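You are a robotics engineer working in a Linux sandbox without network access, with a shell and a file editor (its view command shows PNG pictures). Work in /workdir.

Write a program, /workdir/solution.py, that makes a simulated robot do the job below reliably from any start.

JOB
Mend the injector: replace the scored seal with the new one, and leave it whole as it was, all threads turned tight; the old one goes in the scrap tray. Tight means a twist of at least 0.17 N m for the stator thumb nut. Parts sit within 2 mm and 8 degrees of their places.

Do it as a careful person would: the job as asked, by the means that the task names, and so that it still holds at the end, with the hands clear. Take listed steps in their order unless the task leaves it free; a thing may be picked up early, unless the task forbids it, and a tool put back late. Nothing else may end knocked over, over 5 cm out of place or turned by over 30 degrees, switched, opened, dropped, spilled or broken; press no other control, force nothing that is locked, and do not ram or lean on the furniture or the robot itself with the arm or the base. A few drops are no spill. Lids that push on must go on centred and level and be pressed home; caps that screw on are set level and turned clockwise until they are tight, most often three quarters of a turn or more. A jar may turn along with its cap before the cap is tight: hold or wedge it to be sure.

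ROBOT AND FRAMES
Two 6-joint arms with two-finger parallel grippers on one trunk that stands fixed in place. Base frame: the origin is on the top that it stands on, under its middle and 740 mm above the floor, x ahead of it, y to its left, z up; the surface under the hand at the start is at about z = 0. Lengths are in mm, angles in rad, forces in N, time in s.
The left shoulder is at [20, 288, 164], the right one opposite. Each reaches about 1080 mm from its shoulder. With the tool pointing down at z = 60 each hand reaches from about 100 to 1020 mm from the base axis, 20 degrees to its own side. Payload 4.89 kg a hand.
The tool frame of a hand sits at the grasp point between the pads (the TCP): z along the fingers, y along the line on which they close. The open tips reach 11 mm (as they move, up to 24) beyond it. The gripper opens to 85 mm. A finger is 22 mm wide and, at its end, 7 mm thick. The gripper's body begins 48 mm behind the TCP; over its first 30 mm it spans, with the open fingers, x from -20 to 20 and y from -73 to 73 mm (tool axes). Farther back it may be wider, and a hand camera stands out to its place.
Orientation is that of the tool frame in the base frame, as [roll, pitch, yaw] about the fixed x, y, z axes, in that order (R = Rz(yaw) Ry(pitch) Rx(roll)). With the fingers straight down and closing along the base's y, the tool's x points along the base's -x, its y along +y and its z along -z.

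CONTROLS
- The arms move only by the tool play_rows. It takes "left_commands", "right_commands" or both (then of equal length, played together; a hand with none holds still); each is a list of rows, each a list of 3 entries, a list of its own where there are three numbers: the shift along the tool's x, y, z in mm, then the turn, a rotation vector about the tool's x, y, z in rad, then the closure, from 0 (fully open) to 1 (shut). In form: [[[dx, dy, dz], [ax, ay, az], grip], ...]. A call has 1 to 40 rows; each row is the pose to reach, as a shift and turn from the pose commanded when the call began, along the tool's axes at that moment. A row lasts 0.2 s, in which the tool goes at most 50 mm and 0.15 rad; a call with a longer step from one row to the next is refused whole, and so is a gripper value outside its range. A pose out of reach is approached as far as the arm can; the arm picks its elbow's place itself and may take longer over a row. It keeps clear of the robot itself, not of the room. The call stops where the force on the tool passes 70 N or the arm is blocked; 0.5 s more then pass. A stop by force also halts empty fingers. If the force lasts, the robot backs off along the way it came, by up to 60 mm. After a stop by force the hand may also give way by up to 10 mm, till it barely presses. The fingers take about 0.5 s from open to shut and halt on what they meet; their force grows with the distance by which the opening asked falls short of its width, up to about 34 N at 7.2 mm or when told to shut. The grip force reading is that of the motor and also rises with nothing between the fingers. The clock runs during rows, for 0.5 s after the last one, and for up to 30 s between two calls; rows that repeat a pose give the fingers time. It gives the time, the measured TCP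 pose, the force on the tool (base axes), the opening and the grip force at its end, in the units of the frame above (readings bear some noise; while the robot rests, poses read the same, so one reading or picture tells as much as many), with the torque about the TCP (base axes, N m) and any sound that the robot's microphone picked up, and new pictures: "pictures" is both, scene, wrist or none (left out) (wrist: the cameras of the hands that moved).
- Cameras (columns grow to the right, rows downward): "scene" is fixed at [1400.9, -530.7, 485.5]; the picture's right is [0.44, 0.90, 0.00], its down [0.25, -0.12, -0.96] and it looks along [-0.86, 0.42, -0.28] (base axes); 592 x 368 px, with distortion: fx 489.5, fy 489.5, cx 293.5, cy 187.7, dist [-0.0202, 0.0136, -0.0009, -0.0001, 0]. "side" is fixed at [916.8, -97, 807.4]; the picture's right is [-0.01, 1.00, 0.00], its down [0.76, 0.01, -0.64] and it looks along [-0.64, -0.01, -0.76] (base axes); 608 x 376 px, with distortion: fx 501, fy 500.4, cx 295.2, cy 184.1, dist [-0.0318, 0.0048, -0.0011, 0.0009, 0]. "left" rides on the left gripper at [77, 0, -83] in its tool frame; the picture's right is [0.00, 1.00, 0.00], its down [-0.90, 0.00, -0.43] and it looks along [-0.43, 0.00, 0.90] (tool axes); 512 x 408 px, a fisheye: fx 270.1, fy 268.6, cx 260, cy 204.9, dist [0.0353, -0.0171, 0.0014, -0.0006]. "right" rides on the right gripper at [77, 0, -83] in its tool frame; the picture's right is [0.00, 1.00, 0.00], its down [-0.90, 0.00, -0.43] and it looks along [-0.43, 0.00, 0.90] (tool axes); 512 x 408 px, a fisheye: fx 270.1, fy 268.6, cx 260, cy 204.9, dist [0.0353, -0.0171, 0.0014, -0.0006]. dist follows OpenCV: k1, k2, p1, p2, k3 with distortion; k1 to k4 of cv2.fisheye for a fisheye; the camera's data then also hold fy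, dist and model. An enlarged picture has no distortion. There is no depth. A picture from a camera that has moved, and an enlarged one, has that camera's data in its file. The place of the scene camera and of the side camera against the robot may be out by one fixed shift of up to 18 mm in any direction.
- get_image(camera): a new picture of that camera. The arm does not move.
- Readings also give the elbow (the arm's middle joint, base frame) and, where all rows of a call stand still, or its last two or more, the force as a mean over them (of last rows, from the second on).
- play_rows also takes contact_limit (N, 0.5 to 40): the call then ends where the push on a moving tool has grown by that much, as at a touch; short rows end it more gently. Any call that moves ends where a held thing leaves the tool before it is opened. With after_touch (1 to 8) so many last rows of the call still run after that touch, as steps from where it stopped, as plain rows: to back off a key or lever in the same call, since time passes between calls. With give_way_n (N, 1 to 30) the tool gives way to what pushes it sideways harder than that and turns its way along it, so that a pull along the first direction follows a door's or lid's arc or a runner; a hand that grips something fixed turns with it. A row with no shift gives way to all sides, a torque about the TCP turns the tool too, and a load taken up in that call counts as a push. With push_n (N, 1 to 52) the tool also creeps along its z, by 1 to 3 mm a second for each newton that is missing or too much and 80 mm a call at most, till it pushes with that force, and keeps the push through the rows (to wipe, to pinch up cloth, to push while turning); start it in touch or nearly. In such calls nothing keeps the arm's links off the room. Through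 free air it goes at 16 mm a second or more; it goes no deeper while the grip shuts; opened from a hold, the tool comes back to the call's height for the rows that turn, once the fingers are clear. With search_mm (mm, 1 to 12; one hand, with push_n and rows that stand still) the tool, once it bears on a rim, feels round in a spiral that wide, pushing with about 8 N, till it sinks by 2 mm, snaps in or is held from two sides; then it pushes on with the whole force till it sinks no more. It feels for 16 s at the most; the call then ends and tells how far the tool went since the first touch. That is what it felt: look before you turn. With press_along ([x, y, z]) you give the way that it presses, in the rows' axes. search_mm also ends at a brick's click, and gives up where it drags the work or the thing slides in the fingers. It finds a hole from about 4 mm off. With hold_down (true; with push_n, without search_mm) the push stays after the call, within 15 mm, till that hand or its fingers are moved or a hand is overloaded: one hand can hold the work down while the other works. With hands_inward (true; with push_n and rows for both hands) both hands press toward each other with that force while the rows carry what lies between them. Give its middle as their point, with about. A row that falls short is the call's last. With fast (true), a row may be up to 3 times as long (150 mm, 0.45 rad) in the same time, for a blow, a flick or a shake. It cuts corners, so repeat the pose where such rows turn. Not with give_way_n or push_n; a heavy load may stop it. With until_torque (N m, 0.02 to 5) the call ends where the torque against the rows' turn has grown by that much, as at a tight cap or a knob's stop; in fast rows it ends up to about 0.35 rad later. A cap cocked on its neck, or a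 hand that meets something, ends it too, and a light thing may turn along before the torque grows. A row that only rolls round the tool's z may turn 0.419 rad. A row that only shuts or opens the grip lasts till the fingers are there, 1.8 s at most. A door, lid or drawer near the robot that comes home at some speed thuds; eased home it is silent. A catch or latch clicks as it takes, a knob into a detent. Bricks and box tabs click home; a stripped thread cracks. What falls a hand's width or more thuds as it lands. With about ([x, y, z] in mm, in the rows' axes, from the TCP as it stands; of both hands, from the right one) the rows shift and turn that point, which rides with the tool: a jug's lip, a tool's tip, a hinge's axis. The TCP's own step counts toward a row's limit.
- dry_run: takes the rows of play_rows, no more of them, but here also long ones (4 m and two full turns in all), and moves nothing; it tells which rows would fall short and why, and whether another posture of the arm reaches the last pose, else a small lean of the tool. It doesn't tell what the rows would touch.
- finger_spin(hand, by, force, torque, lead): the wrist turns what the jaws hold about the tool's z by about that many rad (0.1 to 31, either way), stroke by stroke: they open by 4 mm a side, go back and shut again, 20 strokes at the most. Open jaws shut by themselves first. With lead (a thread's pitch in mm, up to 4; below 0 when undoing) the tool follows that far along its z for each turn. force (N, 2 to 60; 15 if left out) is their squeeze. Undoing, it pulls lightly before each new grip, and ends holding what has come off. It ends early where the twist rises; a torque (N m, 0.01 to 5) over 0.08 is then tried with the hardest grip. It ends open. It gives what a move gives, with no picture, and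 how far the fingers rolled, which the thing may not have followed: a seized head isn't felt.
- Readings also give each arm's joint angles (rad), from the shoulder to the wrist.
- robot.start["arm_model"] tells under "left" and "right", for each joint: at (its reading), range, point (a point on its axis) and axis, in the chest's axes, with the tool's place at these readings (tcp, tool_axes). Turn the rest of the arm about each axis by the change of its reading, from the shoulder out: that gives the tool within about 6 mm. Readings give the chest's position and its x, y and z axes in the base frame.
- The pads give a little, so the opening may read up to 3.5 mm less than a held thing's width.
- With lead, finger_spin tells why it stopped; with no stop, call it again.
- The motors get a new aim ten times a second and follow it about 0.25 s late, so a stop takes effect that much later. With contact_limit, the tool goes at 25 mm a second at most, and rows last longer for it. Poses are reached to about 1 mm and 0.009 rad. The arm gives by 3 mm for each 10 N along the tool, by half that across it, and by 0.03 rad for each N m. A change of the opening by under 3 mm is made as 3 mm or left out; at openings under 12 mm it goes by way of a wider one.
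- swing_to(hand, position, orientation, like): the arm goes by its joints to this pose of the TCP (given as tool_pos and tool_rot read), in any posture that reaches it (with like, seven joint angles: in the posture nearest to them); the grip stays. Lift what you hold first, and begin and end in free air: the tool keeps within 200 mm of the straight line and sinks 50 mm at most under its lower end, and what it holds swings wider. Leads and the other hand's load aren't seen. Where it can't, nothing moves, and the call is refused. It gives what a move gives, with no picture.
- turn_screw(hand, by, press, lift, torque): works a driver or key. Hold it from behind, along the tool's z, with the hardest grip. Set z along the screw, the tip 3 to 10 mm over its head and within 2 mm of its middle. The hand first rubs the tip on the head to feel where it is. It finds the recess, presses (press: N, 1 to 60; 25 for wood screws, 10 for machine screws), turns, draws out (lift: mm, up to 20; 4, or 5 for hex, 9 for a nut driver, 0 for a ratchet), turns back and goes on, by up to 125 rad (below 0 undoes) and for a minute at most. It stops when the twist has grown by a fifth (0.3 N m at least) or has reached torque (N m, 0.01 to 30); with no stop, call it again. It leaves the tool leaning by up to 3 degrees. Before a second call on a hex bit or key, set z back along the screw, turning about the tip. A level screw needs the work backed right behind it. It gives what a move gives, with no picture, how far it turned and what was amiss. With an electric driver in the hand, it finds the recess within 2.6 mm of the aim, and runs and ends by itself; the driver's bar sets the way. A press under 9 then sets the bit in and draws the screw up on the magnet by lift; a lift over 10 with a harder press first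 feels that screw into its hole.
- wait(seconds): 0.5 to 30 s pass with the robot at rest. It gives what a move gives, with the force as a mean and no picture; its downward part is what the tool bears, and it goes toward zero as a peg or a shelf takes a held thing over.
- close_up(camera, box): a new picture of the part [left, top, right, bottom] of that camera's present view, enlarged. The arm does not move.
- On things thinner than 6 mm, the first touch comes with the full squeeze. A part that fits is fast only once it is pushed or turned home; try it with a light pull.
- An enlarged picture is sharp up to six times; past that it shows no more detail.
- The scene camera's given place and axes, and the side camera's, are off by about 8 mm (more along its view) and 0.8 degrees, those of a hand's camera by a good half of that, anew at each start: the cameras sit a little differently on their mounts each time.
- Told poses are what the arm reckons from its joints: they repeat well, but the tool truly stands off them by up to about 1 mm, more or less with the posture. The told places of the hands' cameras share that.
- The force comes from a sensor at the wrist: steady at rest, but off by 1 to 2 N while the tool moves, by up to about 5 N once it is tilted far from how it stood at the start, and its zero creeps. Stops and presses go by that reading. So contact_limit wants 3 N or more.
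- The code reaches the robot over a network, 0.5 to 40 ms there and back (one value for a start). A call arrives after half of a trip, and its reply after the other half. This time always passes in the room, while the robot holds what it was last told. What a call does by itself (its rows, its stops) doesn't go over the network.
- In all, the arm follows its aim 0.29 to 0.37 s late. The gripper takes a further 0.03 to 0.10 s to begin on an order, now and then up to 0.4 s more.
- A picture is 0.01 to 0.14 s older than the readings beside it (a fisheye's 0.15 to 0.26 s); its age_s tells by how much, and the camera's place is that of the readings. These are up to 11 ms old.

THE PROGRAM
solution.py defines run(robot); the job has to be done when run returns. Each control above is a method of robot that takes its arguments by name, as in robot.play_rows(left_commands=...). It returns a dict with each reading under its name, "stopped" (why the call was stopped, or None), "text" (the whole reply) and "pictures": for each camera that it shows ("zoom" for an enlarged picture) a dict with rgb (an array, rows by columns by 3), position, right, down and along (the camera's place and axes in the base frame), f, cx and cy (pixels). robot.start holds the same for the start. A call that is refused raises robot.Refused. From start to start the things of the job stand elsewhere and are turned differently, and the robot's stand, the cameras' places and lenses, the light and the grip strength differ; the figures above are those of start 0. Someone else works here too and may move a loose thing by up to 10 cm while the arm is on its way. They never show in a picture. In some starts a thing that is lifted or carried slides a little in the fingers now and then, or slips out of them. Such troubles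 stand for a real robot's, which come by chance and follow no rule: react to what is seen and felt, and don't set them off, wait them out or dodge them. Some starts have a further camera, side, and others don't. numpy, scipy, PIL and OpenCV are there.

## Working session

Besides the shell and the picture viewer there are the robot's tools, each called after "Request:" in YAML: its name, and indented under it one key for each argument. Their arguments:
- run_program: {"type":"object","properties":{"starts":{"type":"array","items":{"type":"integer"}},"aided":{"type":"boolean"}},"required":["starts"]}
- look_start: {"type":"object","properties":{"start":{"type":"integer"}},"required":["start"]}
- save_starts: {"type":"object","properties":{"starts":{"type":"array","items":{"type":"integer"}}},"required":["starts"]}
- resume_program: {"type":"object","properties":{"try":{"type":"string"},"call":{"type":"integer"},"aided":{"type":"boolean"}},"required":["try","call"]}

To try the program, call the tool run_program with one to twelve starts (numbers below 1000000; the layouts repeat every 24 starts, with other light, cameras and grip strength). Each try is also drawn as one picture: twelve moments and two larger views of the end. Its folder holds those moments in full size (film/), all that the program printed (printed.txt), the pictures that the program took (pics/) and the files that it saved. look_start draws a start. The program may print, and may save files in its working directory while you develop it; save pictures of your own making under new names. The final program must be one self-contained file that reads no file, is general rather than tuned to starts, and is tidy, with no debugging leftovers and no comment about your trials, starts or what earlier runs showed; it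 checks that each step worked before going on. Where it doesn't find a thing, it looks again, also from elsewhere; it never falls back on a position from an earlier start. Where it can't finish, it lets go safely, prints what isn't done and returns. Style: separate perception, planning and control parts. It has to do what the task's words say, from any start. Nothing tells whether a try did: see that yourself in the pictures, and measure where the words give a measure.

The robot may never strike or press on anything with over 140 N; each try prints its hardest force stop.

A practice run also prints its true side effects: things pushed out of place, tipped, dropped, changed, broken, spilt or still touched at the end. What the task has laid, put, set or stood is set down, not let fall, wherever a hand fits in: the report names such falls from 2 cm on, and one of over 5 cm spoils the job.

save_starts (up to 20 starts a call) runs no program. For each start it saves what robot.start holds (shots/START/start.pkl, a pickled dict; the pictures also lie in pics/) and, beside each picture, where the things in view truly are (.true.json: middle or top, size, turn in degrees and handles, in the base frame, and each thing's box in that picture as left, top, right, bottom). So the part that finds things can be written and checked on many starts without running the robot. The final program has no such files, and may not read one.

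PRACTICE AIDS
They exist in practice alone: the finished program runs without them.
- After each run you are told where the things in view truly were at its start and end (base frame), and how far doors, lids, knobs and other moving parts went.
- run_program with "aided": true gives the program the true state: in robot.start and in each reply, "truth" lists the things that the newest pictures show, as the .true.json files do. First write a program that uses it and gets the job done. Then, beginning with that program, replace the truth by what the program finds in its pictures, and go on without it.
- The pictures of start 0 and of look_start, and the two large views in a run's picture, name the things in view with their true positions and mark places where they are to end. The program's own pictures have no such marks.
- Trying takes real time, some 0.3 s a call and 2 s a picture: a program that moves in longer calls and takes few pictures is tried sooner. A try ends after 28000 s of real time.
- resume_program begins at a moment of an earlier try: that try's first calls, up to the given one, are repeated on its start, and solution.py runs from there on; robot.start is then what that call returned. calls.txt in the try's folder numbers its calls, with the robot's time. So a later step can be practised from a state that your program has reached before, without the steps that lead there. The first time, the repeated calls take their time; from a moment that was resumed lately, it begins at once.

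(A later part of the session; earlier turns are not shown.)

```bash
cd /workdir && wc -l src/* && cat src/a_model.py src/b_perception.py
```

```text
  191 src/a_model.py
  226 src/b_perception.py
  171 src/c_measure.py
  377 src/d_planning.py
  185 src/e_control.py
  663 src/f_job.py
 1813 total
"""Replace the rotor seal of the injector valve.

The parts of this file, in order: dimensions and geometry, perception (pictures in, places out),
planning (places in, poses and paths out), control (poses in, robot calls out) and the job.

Lengths are in mm and angles in rad, in the base frame. A *place* is (x, y, angle) of an upright
thing. A *pose* of a hand is (x, y, z, yaw, lean): yaw is the bearing of the tool's x axis, the
camera's side, and lean turns the fingers from straight down about the line on which they close.
"""
import itertools
from collections import namedtuple

import cv2
import numpy as np
from scipy import ndimage
from scipy.optimize import least_squares
from scipy.spatial.transform import Rotation

# ======================================================================================
# Dimensions and geometry
# ======================================================================================

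TURN = 2 * np.pi
THIRD = TURN / 3

JIG_HALF, JIG_TOP = (71.8, 57.8), 12.0
BODY_RADIUS, FACE_RADIUS, BODY_TOP = 39.0, 38.2, 62.0
STUD_CIRCLE, STUD_RADIUS, STUD_TOP = 30.0, 3.0, 98.0
ROTOR_TOP, PIN_TOP = 67.0, 71.0
SEAL_RADIUS, SEAL_HEIGHT = 16.0, 9.0
GROOVE_CIRCLE, GROOVE_WIDTH, GROOVE_SPAN = 7.96, 1.3, TURN / 6
STATOR_HEIGHT, FLANGE_HEIGHT, BOSS_RADIUS = 38.0, 22.0, 16.8
PORT_CIRCLE, PORT_RADIUS = 10.5, 2.6
NUT_RADIUS, NUT_HEIGHT, BORE_RADIUS, PITCH = 12.0, 30.0, 3.45, 1.0
STEM_RADIUS, STEM_HEIGHT = 7.0, 18.0
STATOR_TOP = BODY_TOP + STATOR_HEIGHT
NUT_FOOT = BODY_TOP + FLANGE_HEIGHT
NUT_TOP = NUT_FOOT + NUT_HEIGHT
TRAY_HALF, TRAY_FLOOR, TRAY_TOP = (65.0, 50.0), 4.0, 26.0
LEAFLET_HALF, LEAFLET_RIDGE = (210.0, 96.0), (55.0, 265.0)

SIDES = {"left": -1.0, "right": 1.0}
ARM_BASE = {"left": np.array([60.0, 420.0, 164.0]), "right": np.array([60.0, -420.0, 164.0])}
UPPER_ARM, FOREARM, WRIST_OFFSET, WRIST_LINK, TOOL_LENGTH = 425.0, 392.0, 134.0, 100.0, 242.0
ROLL_LIMIT = 2.88
FULL_OPENING, FINGER_REACH, PAD_HALF_WIDTH, PAD_THICKNESS = 85.0, 22.6, 11.0, 7.0
CAMERA_OFFSET = np.array([77.0, 0.0, -83.0])
UP = np.array([0.0, 0.0, 1.0])


def wrap(angle, period=TURN):
    """The equivalent of the angle that is nearest to zero."""
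    return (angle + period / 2) % period - period / 2


def bearing(angle):
    """Unit vectors in the plane."""
    return np.stack([np.cos(angle), np.sin(angle)], axis=-1)


def ring(centre, radius, count, phase=0.0):
    """Points evenly spaced on a circle."""
    return np.asarray(centre)[:2] + radius * bearing(phase + TURN * np.arange(count) / count)


def at_height(xy, z):
    """Points of the plane, lifted to a height."""
    xy = np.asarray(xy, float)[..., :2]
    return np.concatenate([xy, np.broadcast_to(z, xy.shape[:-1])[..., None]], axis=-1)


def turned(angle):
    """The rotation about the vertical."""
    cos, sin = np.cos(angle), np.sin(angle)
    return np.array([[cos, -sin, 0.0], [sin, cos, 0.0], [0.0, 0.0, 1.0]])


def placed(points, place):
    """Points of a thing's own frame, in the base frame."""
    return np.asarray(points, float) @ turned(place[2]).T + at_height(place, 0.0)


def grid(centre, half, step):
    """A square grid of points in the plane, indexed by row (y) and column (x)."""
    ticks = step * np.arange(-round(half / step), round(half / step) + 1)
    return np.stack(np.meshgrid(centre[0] + ticks, centre[1] + ticks), axis=-1)


def stud_angle(injector, index=0):
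    """The bearing of a stud from the injector's axis."""
    return injector[2] + TURN / 4 + index * THIRD


def tool_axes(pose):
    """The tool's axes, as columns, for one pose or many."""
    pose = np.asarray(pose, float)
    ahead = at_height(bearing(pose[..., 3]), 0.0)
    cos, sin = np.cos(pose[..., 4:5]), np.sin(pose[..., 4:5])
    return np.stack([cos * ahead - sin * UP, np.cross(ahead, UP), -sin * ahead - cos * UP], -1)


def other_side(side):
    return "right" if side == "left" else "left"


def heading_of(side, wrist):
    """The bearing of the arm's plane when its wrist stands over a point."""
    away = np.asarray(wrist)[..., :2] - ARM_BASE[side][:2]
    distance = np.maximum(np.linalg.norm(away, axis=-1), WRIST_OFFSET)
    offset = SIDES[side] * np.arcsin(WRIST_OFFSET / distance)
    return np.arctan2(away[..., 1], away[..., 0]) - offset


def middle_yaw(side, xy):
    """The yaw in the middle of the wrist's range, for fingers that point down at xy."""
    return heading_of(side, xy) + np.pi


def pose_of(side, stance):
    """The pose for a stance: heading, slopes of upper arm and forearm, yaw from heading, lean."""
    heading, upper, fore, twist, lean = stance
    ahead, aside, _ = turned(heading).T
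    pose = np.array([0.0, 0.0, 0.0, heading + np.pi + twist, lean])
    fingers = tool_axes(pose)[:, 2]
    link = np.cross(fingers, aside)
    out, rise = UPPER_ARM * bearing(upper) + FOREARM * bearing(fore)
    pose[:3] = (ARM_BASE[side] + out * ahead + rise * UP + SIDES[side] * WRIST_OFFSET * aside
                + WRIST_LINK * link / np.linalg.norm(link) + TOOL_LENGTH * fingers)
    return pose


class Posture:
    """The arm, elbow up, at each of a number of poses."""

    def __init__(self, side, poses):
        poses = np.atleast_2d(poses)
        self.tcp, self.axes = poses[:, :3], tool_axes(poses)
        base, fingers = ARM_BASE[side], self.axes[..., 2]
        wrist = self.tcp - TOOL_LENGTH * fingers
        heading = heading_of(side, wrist)
        ahead = at_height(bearing(heading), 0.0)
        link = np.cross(fingers, np.cross(UP, ahead))
        off_axis = np.linalg.norm(link, axis=-1)
        link /= off_axis[:, None] + 1e-9
        bend = wrist - WRIST_LINK * link
        out, rise = np.sum((bend - base) * ahead, axis=-1), bend[:, 2] - base[2]
        span = np.hypot(out, rise)
        spread = (UPPER_ARM ** 2 + span ** 2 - FOREARM ** 2) / (2 * UPPER_ARM * span)
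        slope = (np.arctan2(rise, out) + np.arccos(np.clip(spread, -1, 1)))[:, None]
        elbow = base + UPPER_ARM * (np.cos(slope) * ahead + np.sin(slope) * UP)

        roll = np.arctan2(-np.sum(link * self.axes[..., 1], -1),
                          -np.sum(link * self.axes[..., 0], -1))
        wound = poses[:, 3] - heading - np.pi
        self.roll = wound + wrap(roll - wound)
        fore = np.arctan2((bend - elbow)[:, 2], np.sum((bend - elbow) * ahead, axis=-1))
        self.stance = np.stack([heading, slope[:, 0], fore, wound, poses[:, 4]], axis=-1)
        self.reachable = ((span > 130) & (span < 800) & (off_axis > 0.3) & (slope[:, 0] < 2.7)
                          & (np.linalg.norm((wrist - base)[:, :2], axis=-1) > 175))

        aside = SIDES[side] * np.cross(UP, ahead)
        shoulder = np.broadcast_to(base, elbow.shape)
        self.links = [  # as capsules: one end, the other end, radius
            (shoulder - 130 * UP, shoulder + 20 * UP, 66),
            (shoulder + 38 * aside, shoulder + 158 * aside, 60),
            (shoulder + 138 * aside, elbow + 138 * aside, 50),
            (elbow + 147 * aside, elbow + 27 * aside, 55),
            (elbow + 7 * aside, bend - 127 * aside, 40),
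            (bend - 147 * aside, bend, 42),
            (bend - 10 * link, wrist + 10 * link, 42),
            (wrist - 20 * fingers, self.tcp - 88 * fingers, 40)]

    def arm_balls(self):
        """Balls that fill the links: centres, radii and the link of each."""
        counts = (3, 4, 9, 3, 10, 4, 4, 5)
        centres = [np.linspace(a, b, n, axis=1) for (a, b, _), n in zip(self.links, counts)]
        link = np.repeat(np.arange(len(counts)), counts)
        return np.concatenate(centres, axis=1), np.array([r for *_, r in self.links])[link], link

    def hand_balls(self, opening, load=()):
        """Balls that fill the camera, the fingers and a load: centres and radii."""
        finger = [(0, opening / 2 + 6, -10, 13), (0, opening / 2 + 14, -32, 17),
                  (0, 0.3 * opening + 28, -60, 21)]
        finger += itertools.product(np.linspace(-PAD_HALF_WIDTH, PAD_HALF_WIDTH, 5),
                                    opening / 2 + np.linspace(0, PAD_THICKNESS, 3),
                                    (FINGER_REACH, 8), (0,))
        balls = [(62, 0, -92, 24)] + [(x, s * y, z, r) for x, y, z, r in finger for s in (-1, 1)]
        balls = np.array(balls + list(load), float)
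        return self.tcp[:, None] + balls[:, :3] @ self.axes.transpose(0, 2, 1), balls[:, 3]


# ======================================================================================
# Perception
# ======================================================================================

WORK_CENTRE, WORK_HALF = (240.0, 0.0), 560.0
NEIGHBOURS = np.array([d for d in itertools.product((-1.0, 0.0, 1.0), repeat=3) if any(d)])
DIRECTIONS = NEIGHBOURS / np.linalg.norm(NEIGHBOURS, axis=1, keepdims=True)


class Picture:
    """A picture with its camera. Its colours are taken relative to the table's.

    mount corrects the camera's told place (3 shifts in mm, 3 turns in mrad, in its own axes);
    table is the table's colour in this camera, and is taken from the picture if left out.
    """

    def __init__(self, shot, mount=np.zeros(6), table=None):
        self.shot = shot
        self.set_mount(mount)
        rgb = cv2.GaussianBlur(shot["rgb"].astype(np.float32), (0, 0), 0.8)
        log = np.log(rgb + 6)
        colour = np.dstack([log[..., 0] - log[..., 2], log[..., 0] - log[..., 1], log.mean(2)])
        self.table = self._table_colour(colour) if table is None else table
        warm, red, light = np.moveaxis(colour - self.table, -1, 0)
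        hue = red / np.maximum(warm, 0.1)
        yellow = cv2.GaussianBlur(warm - 2 * red, (0, 0), 1.2)
        planes = {
            "bright": (rgb[..., 0] + 1) / 256,
            "light": log[..., 0],
            "warm": warm,
            "table": (np.abs(warm) < 0.085) & (np.abs(yellow) < 0.04) & (light > -0.75),
            "blue": (warm < -0.17) & (yellow < 0.05),
            "grey": (warm > 0.07) & (warm < 0.3) & (yellow < 0.025) & (light > -0.3),
            "cream": (warm > 0.13) & (warm < 0.42) & (yellow > 0.03) & (light > -0.6),
            "tan": (warm > 0.42) & (warm < 1.0) & (hue > 0.27) & (hue < 0.42),
            "brass": (warm > 0.8) & (hue < 0.3),
            "brown": (warm > 0.42) & (hue > 0.42) & (hue < 0.65),
            "red": (warm > 0.5) & (hue > 0.7)}
        self.planes = {name: plane.astype(np.float32) for name, plane in planes.items()}

    def set_mount(self, mount):
        told = np.stack([self.shot[name] for name in ("right", "down", "along")], axis=1)
        self.position = self.shot["position"] + told @ mount[:3]
        self.axes = told @ Rotation.from_rotvec(mount[3:] / 1000).as_matrix()

    def _table_colour(self, colour):
        """The table is the bluest colour that covers much of the work area."""
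        seen = self.read(colour, at_height(grid(WORK_CENTRE, 280, 8), 0.0)).reshape(-1, 3)
        seen = seen[seen[:, 2] > 4.0]
        levels = np.arange(-0.5, 0.2, 0.01)
        counts = np.array([np.sum(np.abs(seen[:, 0] - level) < 0.03) for level in levels])
        level = levels[np.argmax(counts > 0.3 * counts.max())]
        for _ in range(5):
            table = np.median(seen[np.abs(seen[:, 0] - level) < 0.05], axis=0)
            level = table[0]
        return table

    def project(self, points):
        """Pixel places (column, row) of points in space."""
        shot, local = self.shot, (np.asarray(points, float) - self.position) @ self.axes
        aside = np.hypot(local[..., 0], local[..., 1]) + 1e-9
        if shot.get("model") == "fisheye":
            angle = np.arctan2(aside, local[..., 2])
            radius = angle * np.polyval([*shot["dist"][::-1], 1.0], np.minimum(angle, 1.3) ** 2)
        else:
            radius = aside / np.maximum(local[..., 2], 1.0)
        focal = np.array([shot["f"], shot.get("fy", shot["f"])])
        return local[..., :2] * (radius / aside)[..., None] * focal + [shot["cx"], shot["cy"]]

    def read(self, plane, points):
        """A plane's values where points in space appear; 0 outside the picture."""
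        image = self.planes[plane] if isinstance(plane, str) else plane
        pixels = self.project(points).astype(np.float32)
        count = pixels.size // 2
        block = np.resize(pixels, (count // 1024 + 1, 1024, 2))
        values = cv2.remap(image, block, None, cv2.INTER_LINEAR).reshape((-1,) + image.shape[2:])
        return values[:count].reshape(pixels.shape[:-1] + image.shape[2:])

    def covered_by(self, centres, radii):
        """The mask of the pixels that some balls cover."""
        mask = np.zeros(self.shot["rgb"].shape[:2], np.uint8)
        for centre, radius in zip(centres, radii):
            if (centre - self.position) @ self.axes[:, 2] > radius:
                outline = self.project(centre + radius * DIRECTIONS).astype(np.int32)
                cv2.fillConvexPoly(mask, cv2.convexHull(outline), 1)
        return mask > 0


# ---- Templates: terms of (plane, points in the thing's frame, weight); the first gives seeds.

def disc(radius, z, centre=(0.0, 0.0)):
    return at_height(np.vstack([ring(centre, radius, 8), ring(centre, radius / 2, 4)]), z)


def circle(radius, z, count=16, phase=0.0):
    return at_height(ring((0.0, 0.0), radius, count, phase), z)


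def border(half, grow, z, count=6):
    """Points along the four sides of a rectangle that is grown by a margin."""
    x, y = np.add(half, grow)
    corners = [(x, -y), (x, y), (-x, y), (-x, -y), (x, -y)]
    sides = [np.linspace(a, b, 2 * count + 1)[1::2] for a, b in zip(corners, corners[1:])]
    return at_height(np.vstack(sides), z)


STUDS = ring((0.0, 0.0), STUD_CIRCLE, 3, TURN / 4)
PORTS = ring((0.0, 0.0), PORT_CIRCLE, 6)
GROOVE_ANGLES = (THIRD * np.arange(3)[:, None] - TURN / 4 + np.linspace(-0.45, 0.45, 9)).ravel()

JIG_LOOK = [("blue", border(JIG_HALF, -8, JIG_TOP), 0.8), ("grey", disc(30, BODY_TOP), 0.1),
            ("blue", border(JIG_HALF, 10, JIG_TOP), -0.8), ("table", border(JIG_HALF, 14, 0), 0.1)]
INJECTOR_LOOK = [("brass", np.vstack([disc(8, NUT_TOP - 5, stud) for stud in STUDS]), 1.0),
                 ("brass", at_height(-STUDS, NUT_TOP), -0.3)] + JIG_LOOK
TRAY_LOOK = [("red", border(TRAY_HALF, -5, TRAY_TOP), 0.6), ("red", disc(30, TRAY_TOP), 0.4),
             ("red", border(TRAY_HALF, 5, TRAY_TOP), -0.3), ("red", border(TRAY_HALF, 3, 0), -0.3),
             ("red", border(TRAY_HALF, -8, 0), 0.3)]


def small_thing_look(plane, radius, z):
    """A patch of one colour on the table."""
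    return [(plane, disc(0.7 * radius, z), 0.6), (plane, circle(radius + 14, z), -0.4),
            ("table", circle(radius + 18, z), 0.4)]


def score(picture, template, places):
    """How well a template fits at each place."""
    cos, sin = np.cos(places[:, 2:]), np.sin(places[:, 2:])
    total = 0.0
    for plane, points, weight in template:
        x, y, z = points.T
        xy = np.stack([places[:, :1] + cos * x - sin * y, places[:, 1:2] + sin * x + cos * y], -1)
        total = total + weight * picture.read(plane, at_height(xy, z)).mean(axis=1)
    return total


def places_around(place, reach, step, turns=(0.0,)):
    points = grid(place, reach, step).reshape(-1, 2)
    return np.vstack([at_height(points, place[2] + turn) for turn in turns])


def best_place(picture, template, places):
    scores = score(picture, template, places)
    return scores.max(), places[scores.argmax()]


def find_all(picture, template, period=0.0):
    """Where in the work area a template fits, as (score, place), best first.

    period is the turn after which the template repeats itself; 0 for a round one.
    """
    plane, points, _ = template[0]
    size = np.linalg.norm(points[:, :2], axis=1).max()
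    area = grid(WORK_CENTRE, WORK_HALF, 4)
    blobs = ndimage.gaussian_filter(picture.read(plane, at_height(area, points[0, 2])), size / 5)
    peaks = (blobs == ndimage.maximum_filter(blobs, 9)) & (blobs > 0.08)
    turns = np.arange(0, period, 0.2) if period else [0.0]
    nudges = np.linspace(-0.12, 0.12, 7) if period else [0.0]
    found = []
    for seed in area[peaks][np.argsort(-blobs[peaks])][:30]:
        places = places_around([*seed, 0.0], 0.6 * size, size / 6, turns)
        _, place = best_place(picture, template, places)
        places = places_around(place, max(size / 6, 6), 1.5, nudges)
        scores = score(picture, template, places)
        found.append((scores.max(), places[scores > scores.max() - 0.02].mean(axis=0)))
    return sorted(found, key=lambda hit: -hit[0])


def climb(merit, point, moves):
    """A peak of a function, as (value, point), by moves that get smaller and smaller."""
    best = merit(point)
    for scale in (1, 1 / 2, 1 / 4, 1 / 8):
        for _ in range(10):
            values = [merit(point + scale * move) for move in moves]
            if max(values) <= best:
                break
            best, point = max(values), point + scale * moves[np.argmax(values)]
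    return best, point


def find_leaflet(views, injector):
    """The place of the leaflet that stands facing the injector, or None.

    views are pairs of a picture and the mask of the robot in it.
    """
    (x, y), (ridge, top) = LEAFLET_HALF, LEAFLET_RIDGE
    panel = np.array([(-x, -y, 0), (x, -y, 0), (x, ridge, top), (-x, ridge, top)])
    foot = np.array([(-x, -y, 0), (x, -y, 0), (x, y, 0), (-x, y, 0)])
    faces = [np.vstack(np.linspace(face, np.roll(face, -1, 0), 6, endpoint=False, axis=1))
             for face in (panel, foot)]
    votes = []
    for picture, robot in views:
        planes = picture.planes
        vote = planes["cream"] - 1.5 * planes["table"] - 0.3 * planes["grey"]
        votes.append((picture, np.where(robot, np.float32(0), vote)))

    def overlap(place):
        total = 0.0
        for picture, vote in votes:
            mask = np.zeros(vote.shape, np.uint8)
            for face in faces:
                cv2.fillPoly(mask, [picture.project(placed(face, place)).astype(np.int32)], 1)
            total += cv2.mean(vote, mask)[0] * cv2.countNonZero(mask)
        return total

    sheet = np.vstack(np.linspace(np.linspace(panel[0], panel[1], 17)[1::2],
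                                  np.linspace(panel[3], panel[2], 17)[1::2], 9)[1::2])
    places = places_around([*WORK_CENTRE, 0.0], WORK_HALF, 40, np.arange(0, TURN, TURN / 24))
    away = places[:, :2] - injector[:2]
    places = places[np.abs(wrap(np.arctan2(-away[:, 0], away[:, 1]) - places[:, 2])) < 1.2]
    scores = sum(score(picture, [(vote, sheet, 1.0)], places) for picture, vote in votes)
    results = []
    for _ in range(8):
        seed = places[scores.argmax()]
        results.append(climb(overlap, seed, NEIGHBOURS * [24, 24, 24 / x]))
        near = np.linalg.norm(places[:, :2] - seed[:2], axis=1) < 90
        scores[near & (np.abs(wrap(places[:, 2] - seed[2])) < 0.6)] = -np.inf
    pixels, place = max(results, key=lambda result: result[0])
    return place if pixels > 1500 else None


def bare_table(pictures, points):
    """Which points of the table's plane are seen to be bare table."""
    return np.max([p.read("table", at_height(points, 0.0)) for p in pictures], axis=0) > 0.5
```

```bash
cd /workdir && cat src/c_measure.py
```

```text
# ---- Outlines: terms of (plane, points, normals); the plane's value rises along the normal.
# A *fix* is a place, then the height of the outline's origin and its tilts about x and y.

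def arcs(plane, centres, radius, z=0.0, angles=np.arange(32) * TURN / 32, outward=1):
    points = np.vstack([centre + radius * bearing(angles) for centre in np.atleast_2d(centres)])
    normals = np.resize(outward * bearing(angles), points.shape)
    return plane, at_height(points, z), at_height(normals, 0.0)


def sides(plane, half, z):
    normals = np.repeat(bearing(np.arange(4) * TURN / 4), 20, axis=0)
    return plane, border(half, 0, z, 20), at_height(normals, 0.0)


def spots(centres, radius, z=0.0):
    """The template of dark spots."""
    return [("bright", at_height(np.vstack([ring(c, r, 8) for c in centres]), z), weight)
            for r, weight in ((0.55 * radius, -1.0), (1.6 * radius, 1.0))]


CENTRE = np.zeros((1, 2))
Marks = namedtuple("Marks", "template outline period")

BORE_MARKS = Marks(spots(CENTRE, BORE_RADIUS) + [("brass", circle(9, 0), 1.0)],
                   [arcs("bright", CENTRE, BORE_RADIUS, angles=np.arange(64) * TURN / 64)], 0.0)
PORT_MARKS = Marks(spots(PORTS, PORT_RADIUS), [arcs("bright", PORTS, PORT_RADIUS)], TURN / 6)
STATOR_MARKS = Marks(2 * PORT_MARKS.template + spots(STUDS, 3.4, FLANGE_HEIGHT - STATOR_HEIGHT),
                     PORT_MARKS.outline, THIRD)
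GROOVE_MARKS = Marks(
    [("bright", at_height(radius * bearing(GROOVE_ANGLES), 0.0), weight) for radius, weight in
     ((GROOVE_CIRCLE, -2.0), (GROOVE_CIRCLE - 2, 1.0), (GROOVE_CIRCLE + 2, 1.0))]
    + [("tan", circle(13, 0), 1.0)],
    [arcs("bright", CENTRE, GROOVE_CIRCLE + way * GROOVE_WIDTH / 2, 0.0, GROOVE_ANGLES, way)
     for way in (-1, 1)]
    + [("bright", circle(GROOVE_CIRCLE + shift, 0, 3, way * GROOVE_SPAN / 2 - TURN / 4),
        way * circle(1, 0, 3, way * GROOVE_SPAN / 2)) for way in (-1, 1) for shift in (-.3, 0, .3)],
    THIRD)
BODY_MARKS = Marks(JIG_LOOK, [sides("warm", JIG_HALF, JIG_TOP),
                              arcs("light", CENTRE, FACE_RADIUS, BODY_TOP, outward=-1)], TURN / 2)
INJECTOR_MARKS = Marks(
    spots(STUDS, BORE_RADIUS, NUT_TOP) + spots(PORTS, PORT_RADIUS, STATOR_TOP)
    + [("brass", np.vstack([at_height(ring(stud, 9, 8), NUT_TOP) for stud in STUDS]), 1.0)],
    [arcs("bright", STUDS, BORE_RADIUS, NUT_TOP), arcs("bright", PORTS, PORT_RADIUS, STATOR_TOP)],
    THIRD)
WORN_MARKS = Marks([("brown", circle(14, 0), 1.0), ("brown", circle(19, 0), -1.0),
                    ("brown", circle(14, -5), 1.0), ("brown", circle(19, -5), -1.0)],
                   [arcs("brown", CENTRE, SEAL_RADIUS, outward=-1)], 0.0)


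def frame_of(fix):
    """The origin and the axes of a fix."""
    tilt = Rotation.from_rotvec([fix[4], fix[5], 0.0]).as_matrix()
    return fix[[0, 1, 3]], tilt @ turned(fix[2])


def trace(picture, outline, fix, reach):
    """The rays (camera's axes) to the steepest edges near an outline, and which edges are clear."""
    origin, axes = frame_of(fix)
    steps = np.linspace(-reach, reach, 81)[:, None]
    seen, clear = [], []
    for plane, points, normals in outline:
        lines = (points[:, None] + steps * normals[:, None]) @ axes.T + origin
        values = picture.read(plane, lines)
        slopes = ndimage.gaussian_filter1d(values, 4, order=1, mode="nearest")
        seen.append(lines[np.arange(len(lines)), slopes.argmax(axis=1)])
        clear.append((slopes.max(axis=1) > 0.0025) & (values[:, [0, -1]] != 0).all(axis=1))
    return (np.vstack(seen) - picture.position) @ picture.axes, np.concatenate(clear)


def misfit(picture, rays, outline, fix):
    """How far the traced edges lie from the outline, in mm."""
    origin, axes = frame_of(fix)
    points, normals = (np.vstack([term[i] for term in outline]) for i in (1, 2))
    eye, rays = (picture.position - origin) @ axes, rays @ picture.axes.T @ axes
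    hits = eye + rays * ((points[:, 2] - eye[2]) / rays[:, 2])[:, None]
    return np.sum((hits - points) * normals, axis=1)


def measure(picture, marks, guess, height, reach, free=False, tolerance=0.2):
    """The fix of marks that lie within reach of a guess, and the share of their edges that fit.

    They are taken to be level and at the given height unless free.
    """
    template = [(plane, points + height * UP, weight) for plane, points, weight in marks.template]
    turns = np.arange(-0.5, 0.5, 0.1 / marks.period) * marks.period if marks.period else [0.0]
    step = min(reach / 12, 2.0)
    _, place = best_place(picture, template, places_around(guess, reach, step, turns))
    _, place = best_place(picture, template, places_around(place, 2 * step, step / 3, turns))
    if marks.period:
        place[2] = guess[2] + wrap(place[2] - guess[2], marks.period)
    fix = np.array([*place, height, 0.0, 0.0])
    scale = np.array([1, 1, 0.1 * bool(marks.period)] + [free * s for s in (3, 0.1, 0.1)])
    for width in tolerance * np.array([12, 8, 5, 4]):
        rays, clear = trace(picture, marks.outline, fix, width)

        def errors(change):
            gaps = misfit(picture, rays, marks.outline, fix + scale * change)
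            return np.r_[gaps[clear], 0.02 * change]

        fix = fix + scale * least_squares(errors, np.zeros(6), loss="cauchy", f_scale=width / 8).x
    return fix, np.mean(clear & (np.abs(misfit(picture, rays, marks.outline, fix)) < tolerance))


def calibrate(sightings, marks, height):
    """The camera's mount and a thing's place, from (picture, free fix) pairs of the thing.

    Also gives how far the pictures then disagree, in mm.
    """
    traced = []
    for picture, fix in sightings:
        rays, clear = trace(picture, marks.outline, fix, 0.8)
        close = np.abs(misfit(picture, rays, marks.outline, fix)) < 0.2
        traced.append((picture, rays, clear & close))

    def errors(unknowns):
        fix, terms = np.r_[unknowns[6:], height, 0.0, 0.0], [0.1 * unknowns[:6]]
        for picture, rays, keep in traced:
            picture.set_mount(unknowns[:6])
            terms.append(misfit(picture, rays, marks.outline, fix)[keep])
        return np.concatenate(terms)

    result = least_squares(errors, np.r_[np.zeros(6), sightings[-1][1][:3]])
    return result.x[:6], result.x[6:], result.fun.std()


# ---- Silhouettes, for parts that may lie anyhow

def across(axis):
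    """Two unit vectors square to an axis, as rows."""
    return np.linalg.svd(axis[None])[2][1:]


def silhouette(picture, shape, centre, axis):
    """The mask of a shape: cylinders (radius, from, to) along an axis through a centre."""
    rim = ring((0.0, 0.0), 1.0, 20) @ across(axis)
    mask = np.zeros(picture.shot["rgb"].shape[:2], np.uint8)
    for radius, *ends in shape:
        pixels = picture.project(np.vstack([centre + end * axis + radius * rim for end in ends]))
        cv2.fillConvexPoly(mask, cv2.convexHull((8 * pixels).astype(np.int32)), 1, shift=3)
    return mask


def find_blob(views, near, reach):
    """The point over a patch of the bench that lies best inside all masks, or None.

    views are pairs of a picture and a mask in it.
    """
    points = np.array([at_height(grid(near, reach, 3), z) for z in range(4, 140, 3)])
    inside = np.min([picture.read(cv2.blur(mask.astype(np.float32), (65, 65)), points)
                     for picture, mask in views], axis=0)
    return points.reshape(-1, 3)[inside.argmax()] if inside.max() > 0.35 else None


def fit_shape(views, shape, centre):
    """The centre and axis at which a shape best covers the masks, and the share of overlap."""
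    size = max(np.hypot(radius, end) for radius, *ends in shape for end in ends)
    views = [(picture, (mask & picture.covered_by([centre], [size + 12])).astype(np.uint8))
             for picture, mask in views]

    def overlap(point):
        axis = point[3:] / np.linalg.norm(point[3:])
        masks = [(silhouette(picture, shape, point[:3], axis), mask) for picture, mask in views]
        return np.mean([cv2.countNonZero(a & b) / (cv2.countNonZero(a | b) + 1) for a, b in masks])

    middle = np.average([sum(ends) / 2 for _, *ends in shape], weights=[r * r for r, *_ in shape])
    seeds = sorted((np.r_[centre - middle * axis, axis] for axis in DIRECTIONS), key=overlap)
    moves = np.vstack([np.eye(6), -np.eye(6)]) * [2, 2, 3, 0.25, 0.25, 0.25]
    fit, point = max((climb(overlap, seed, moves) for seed in seeds[-5:]), key=lambda peak: peak[0])
    return point[:3], point[3:] / np.linalg.norm(point[3:]), fit
```

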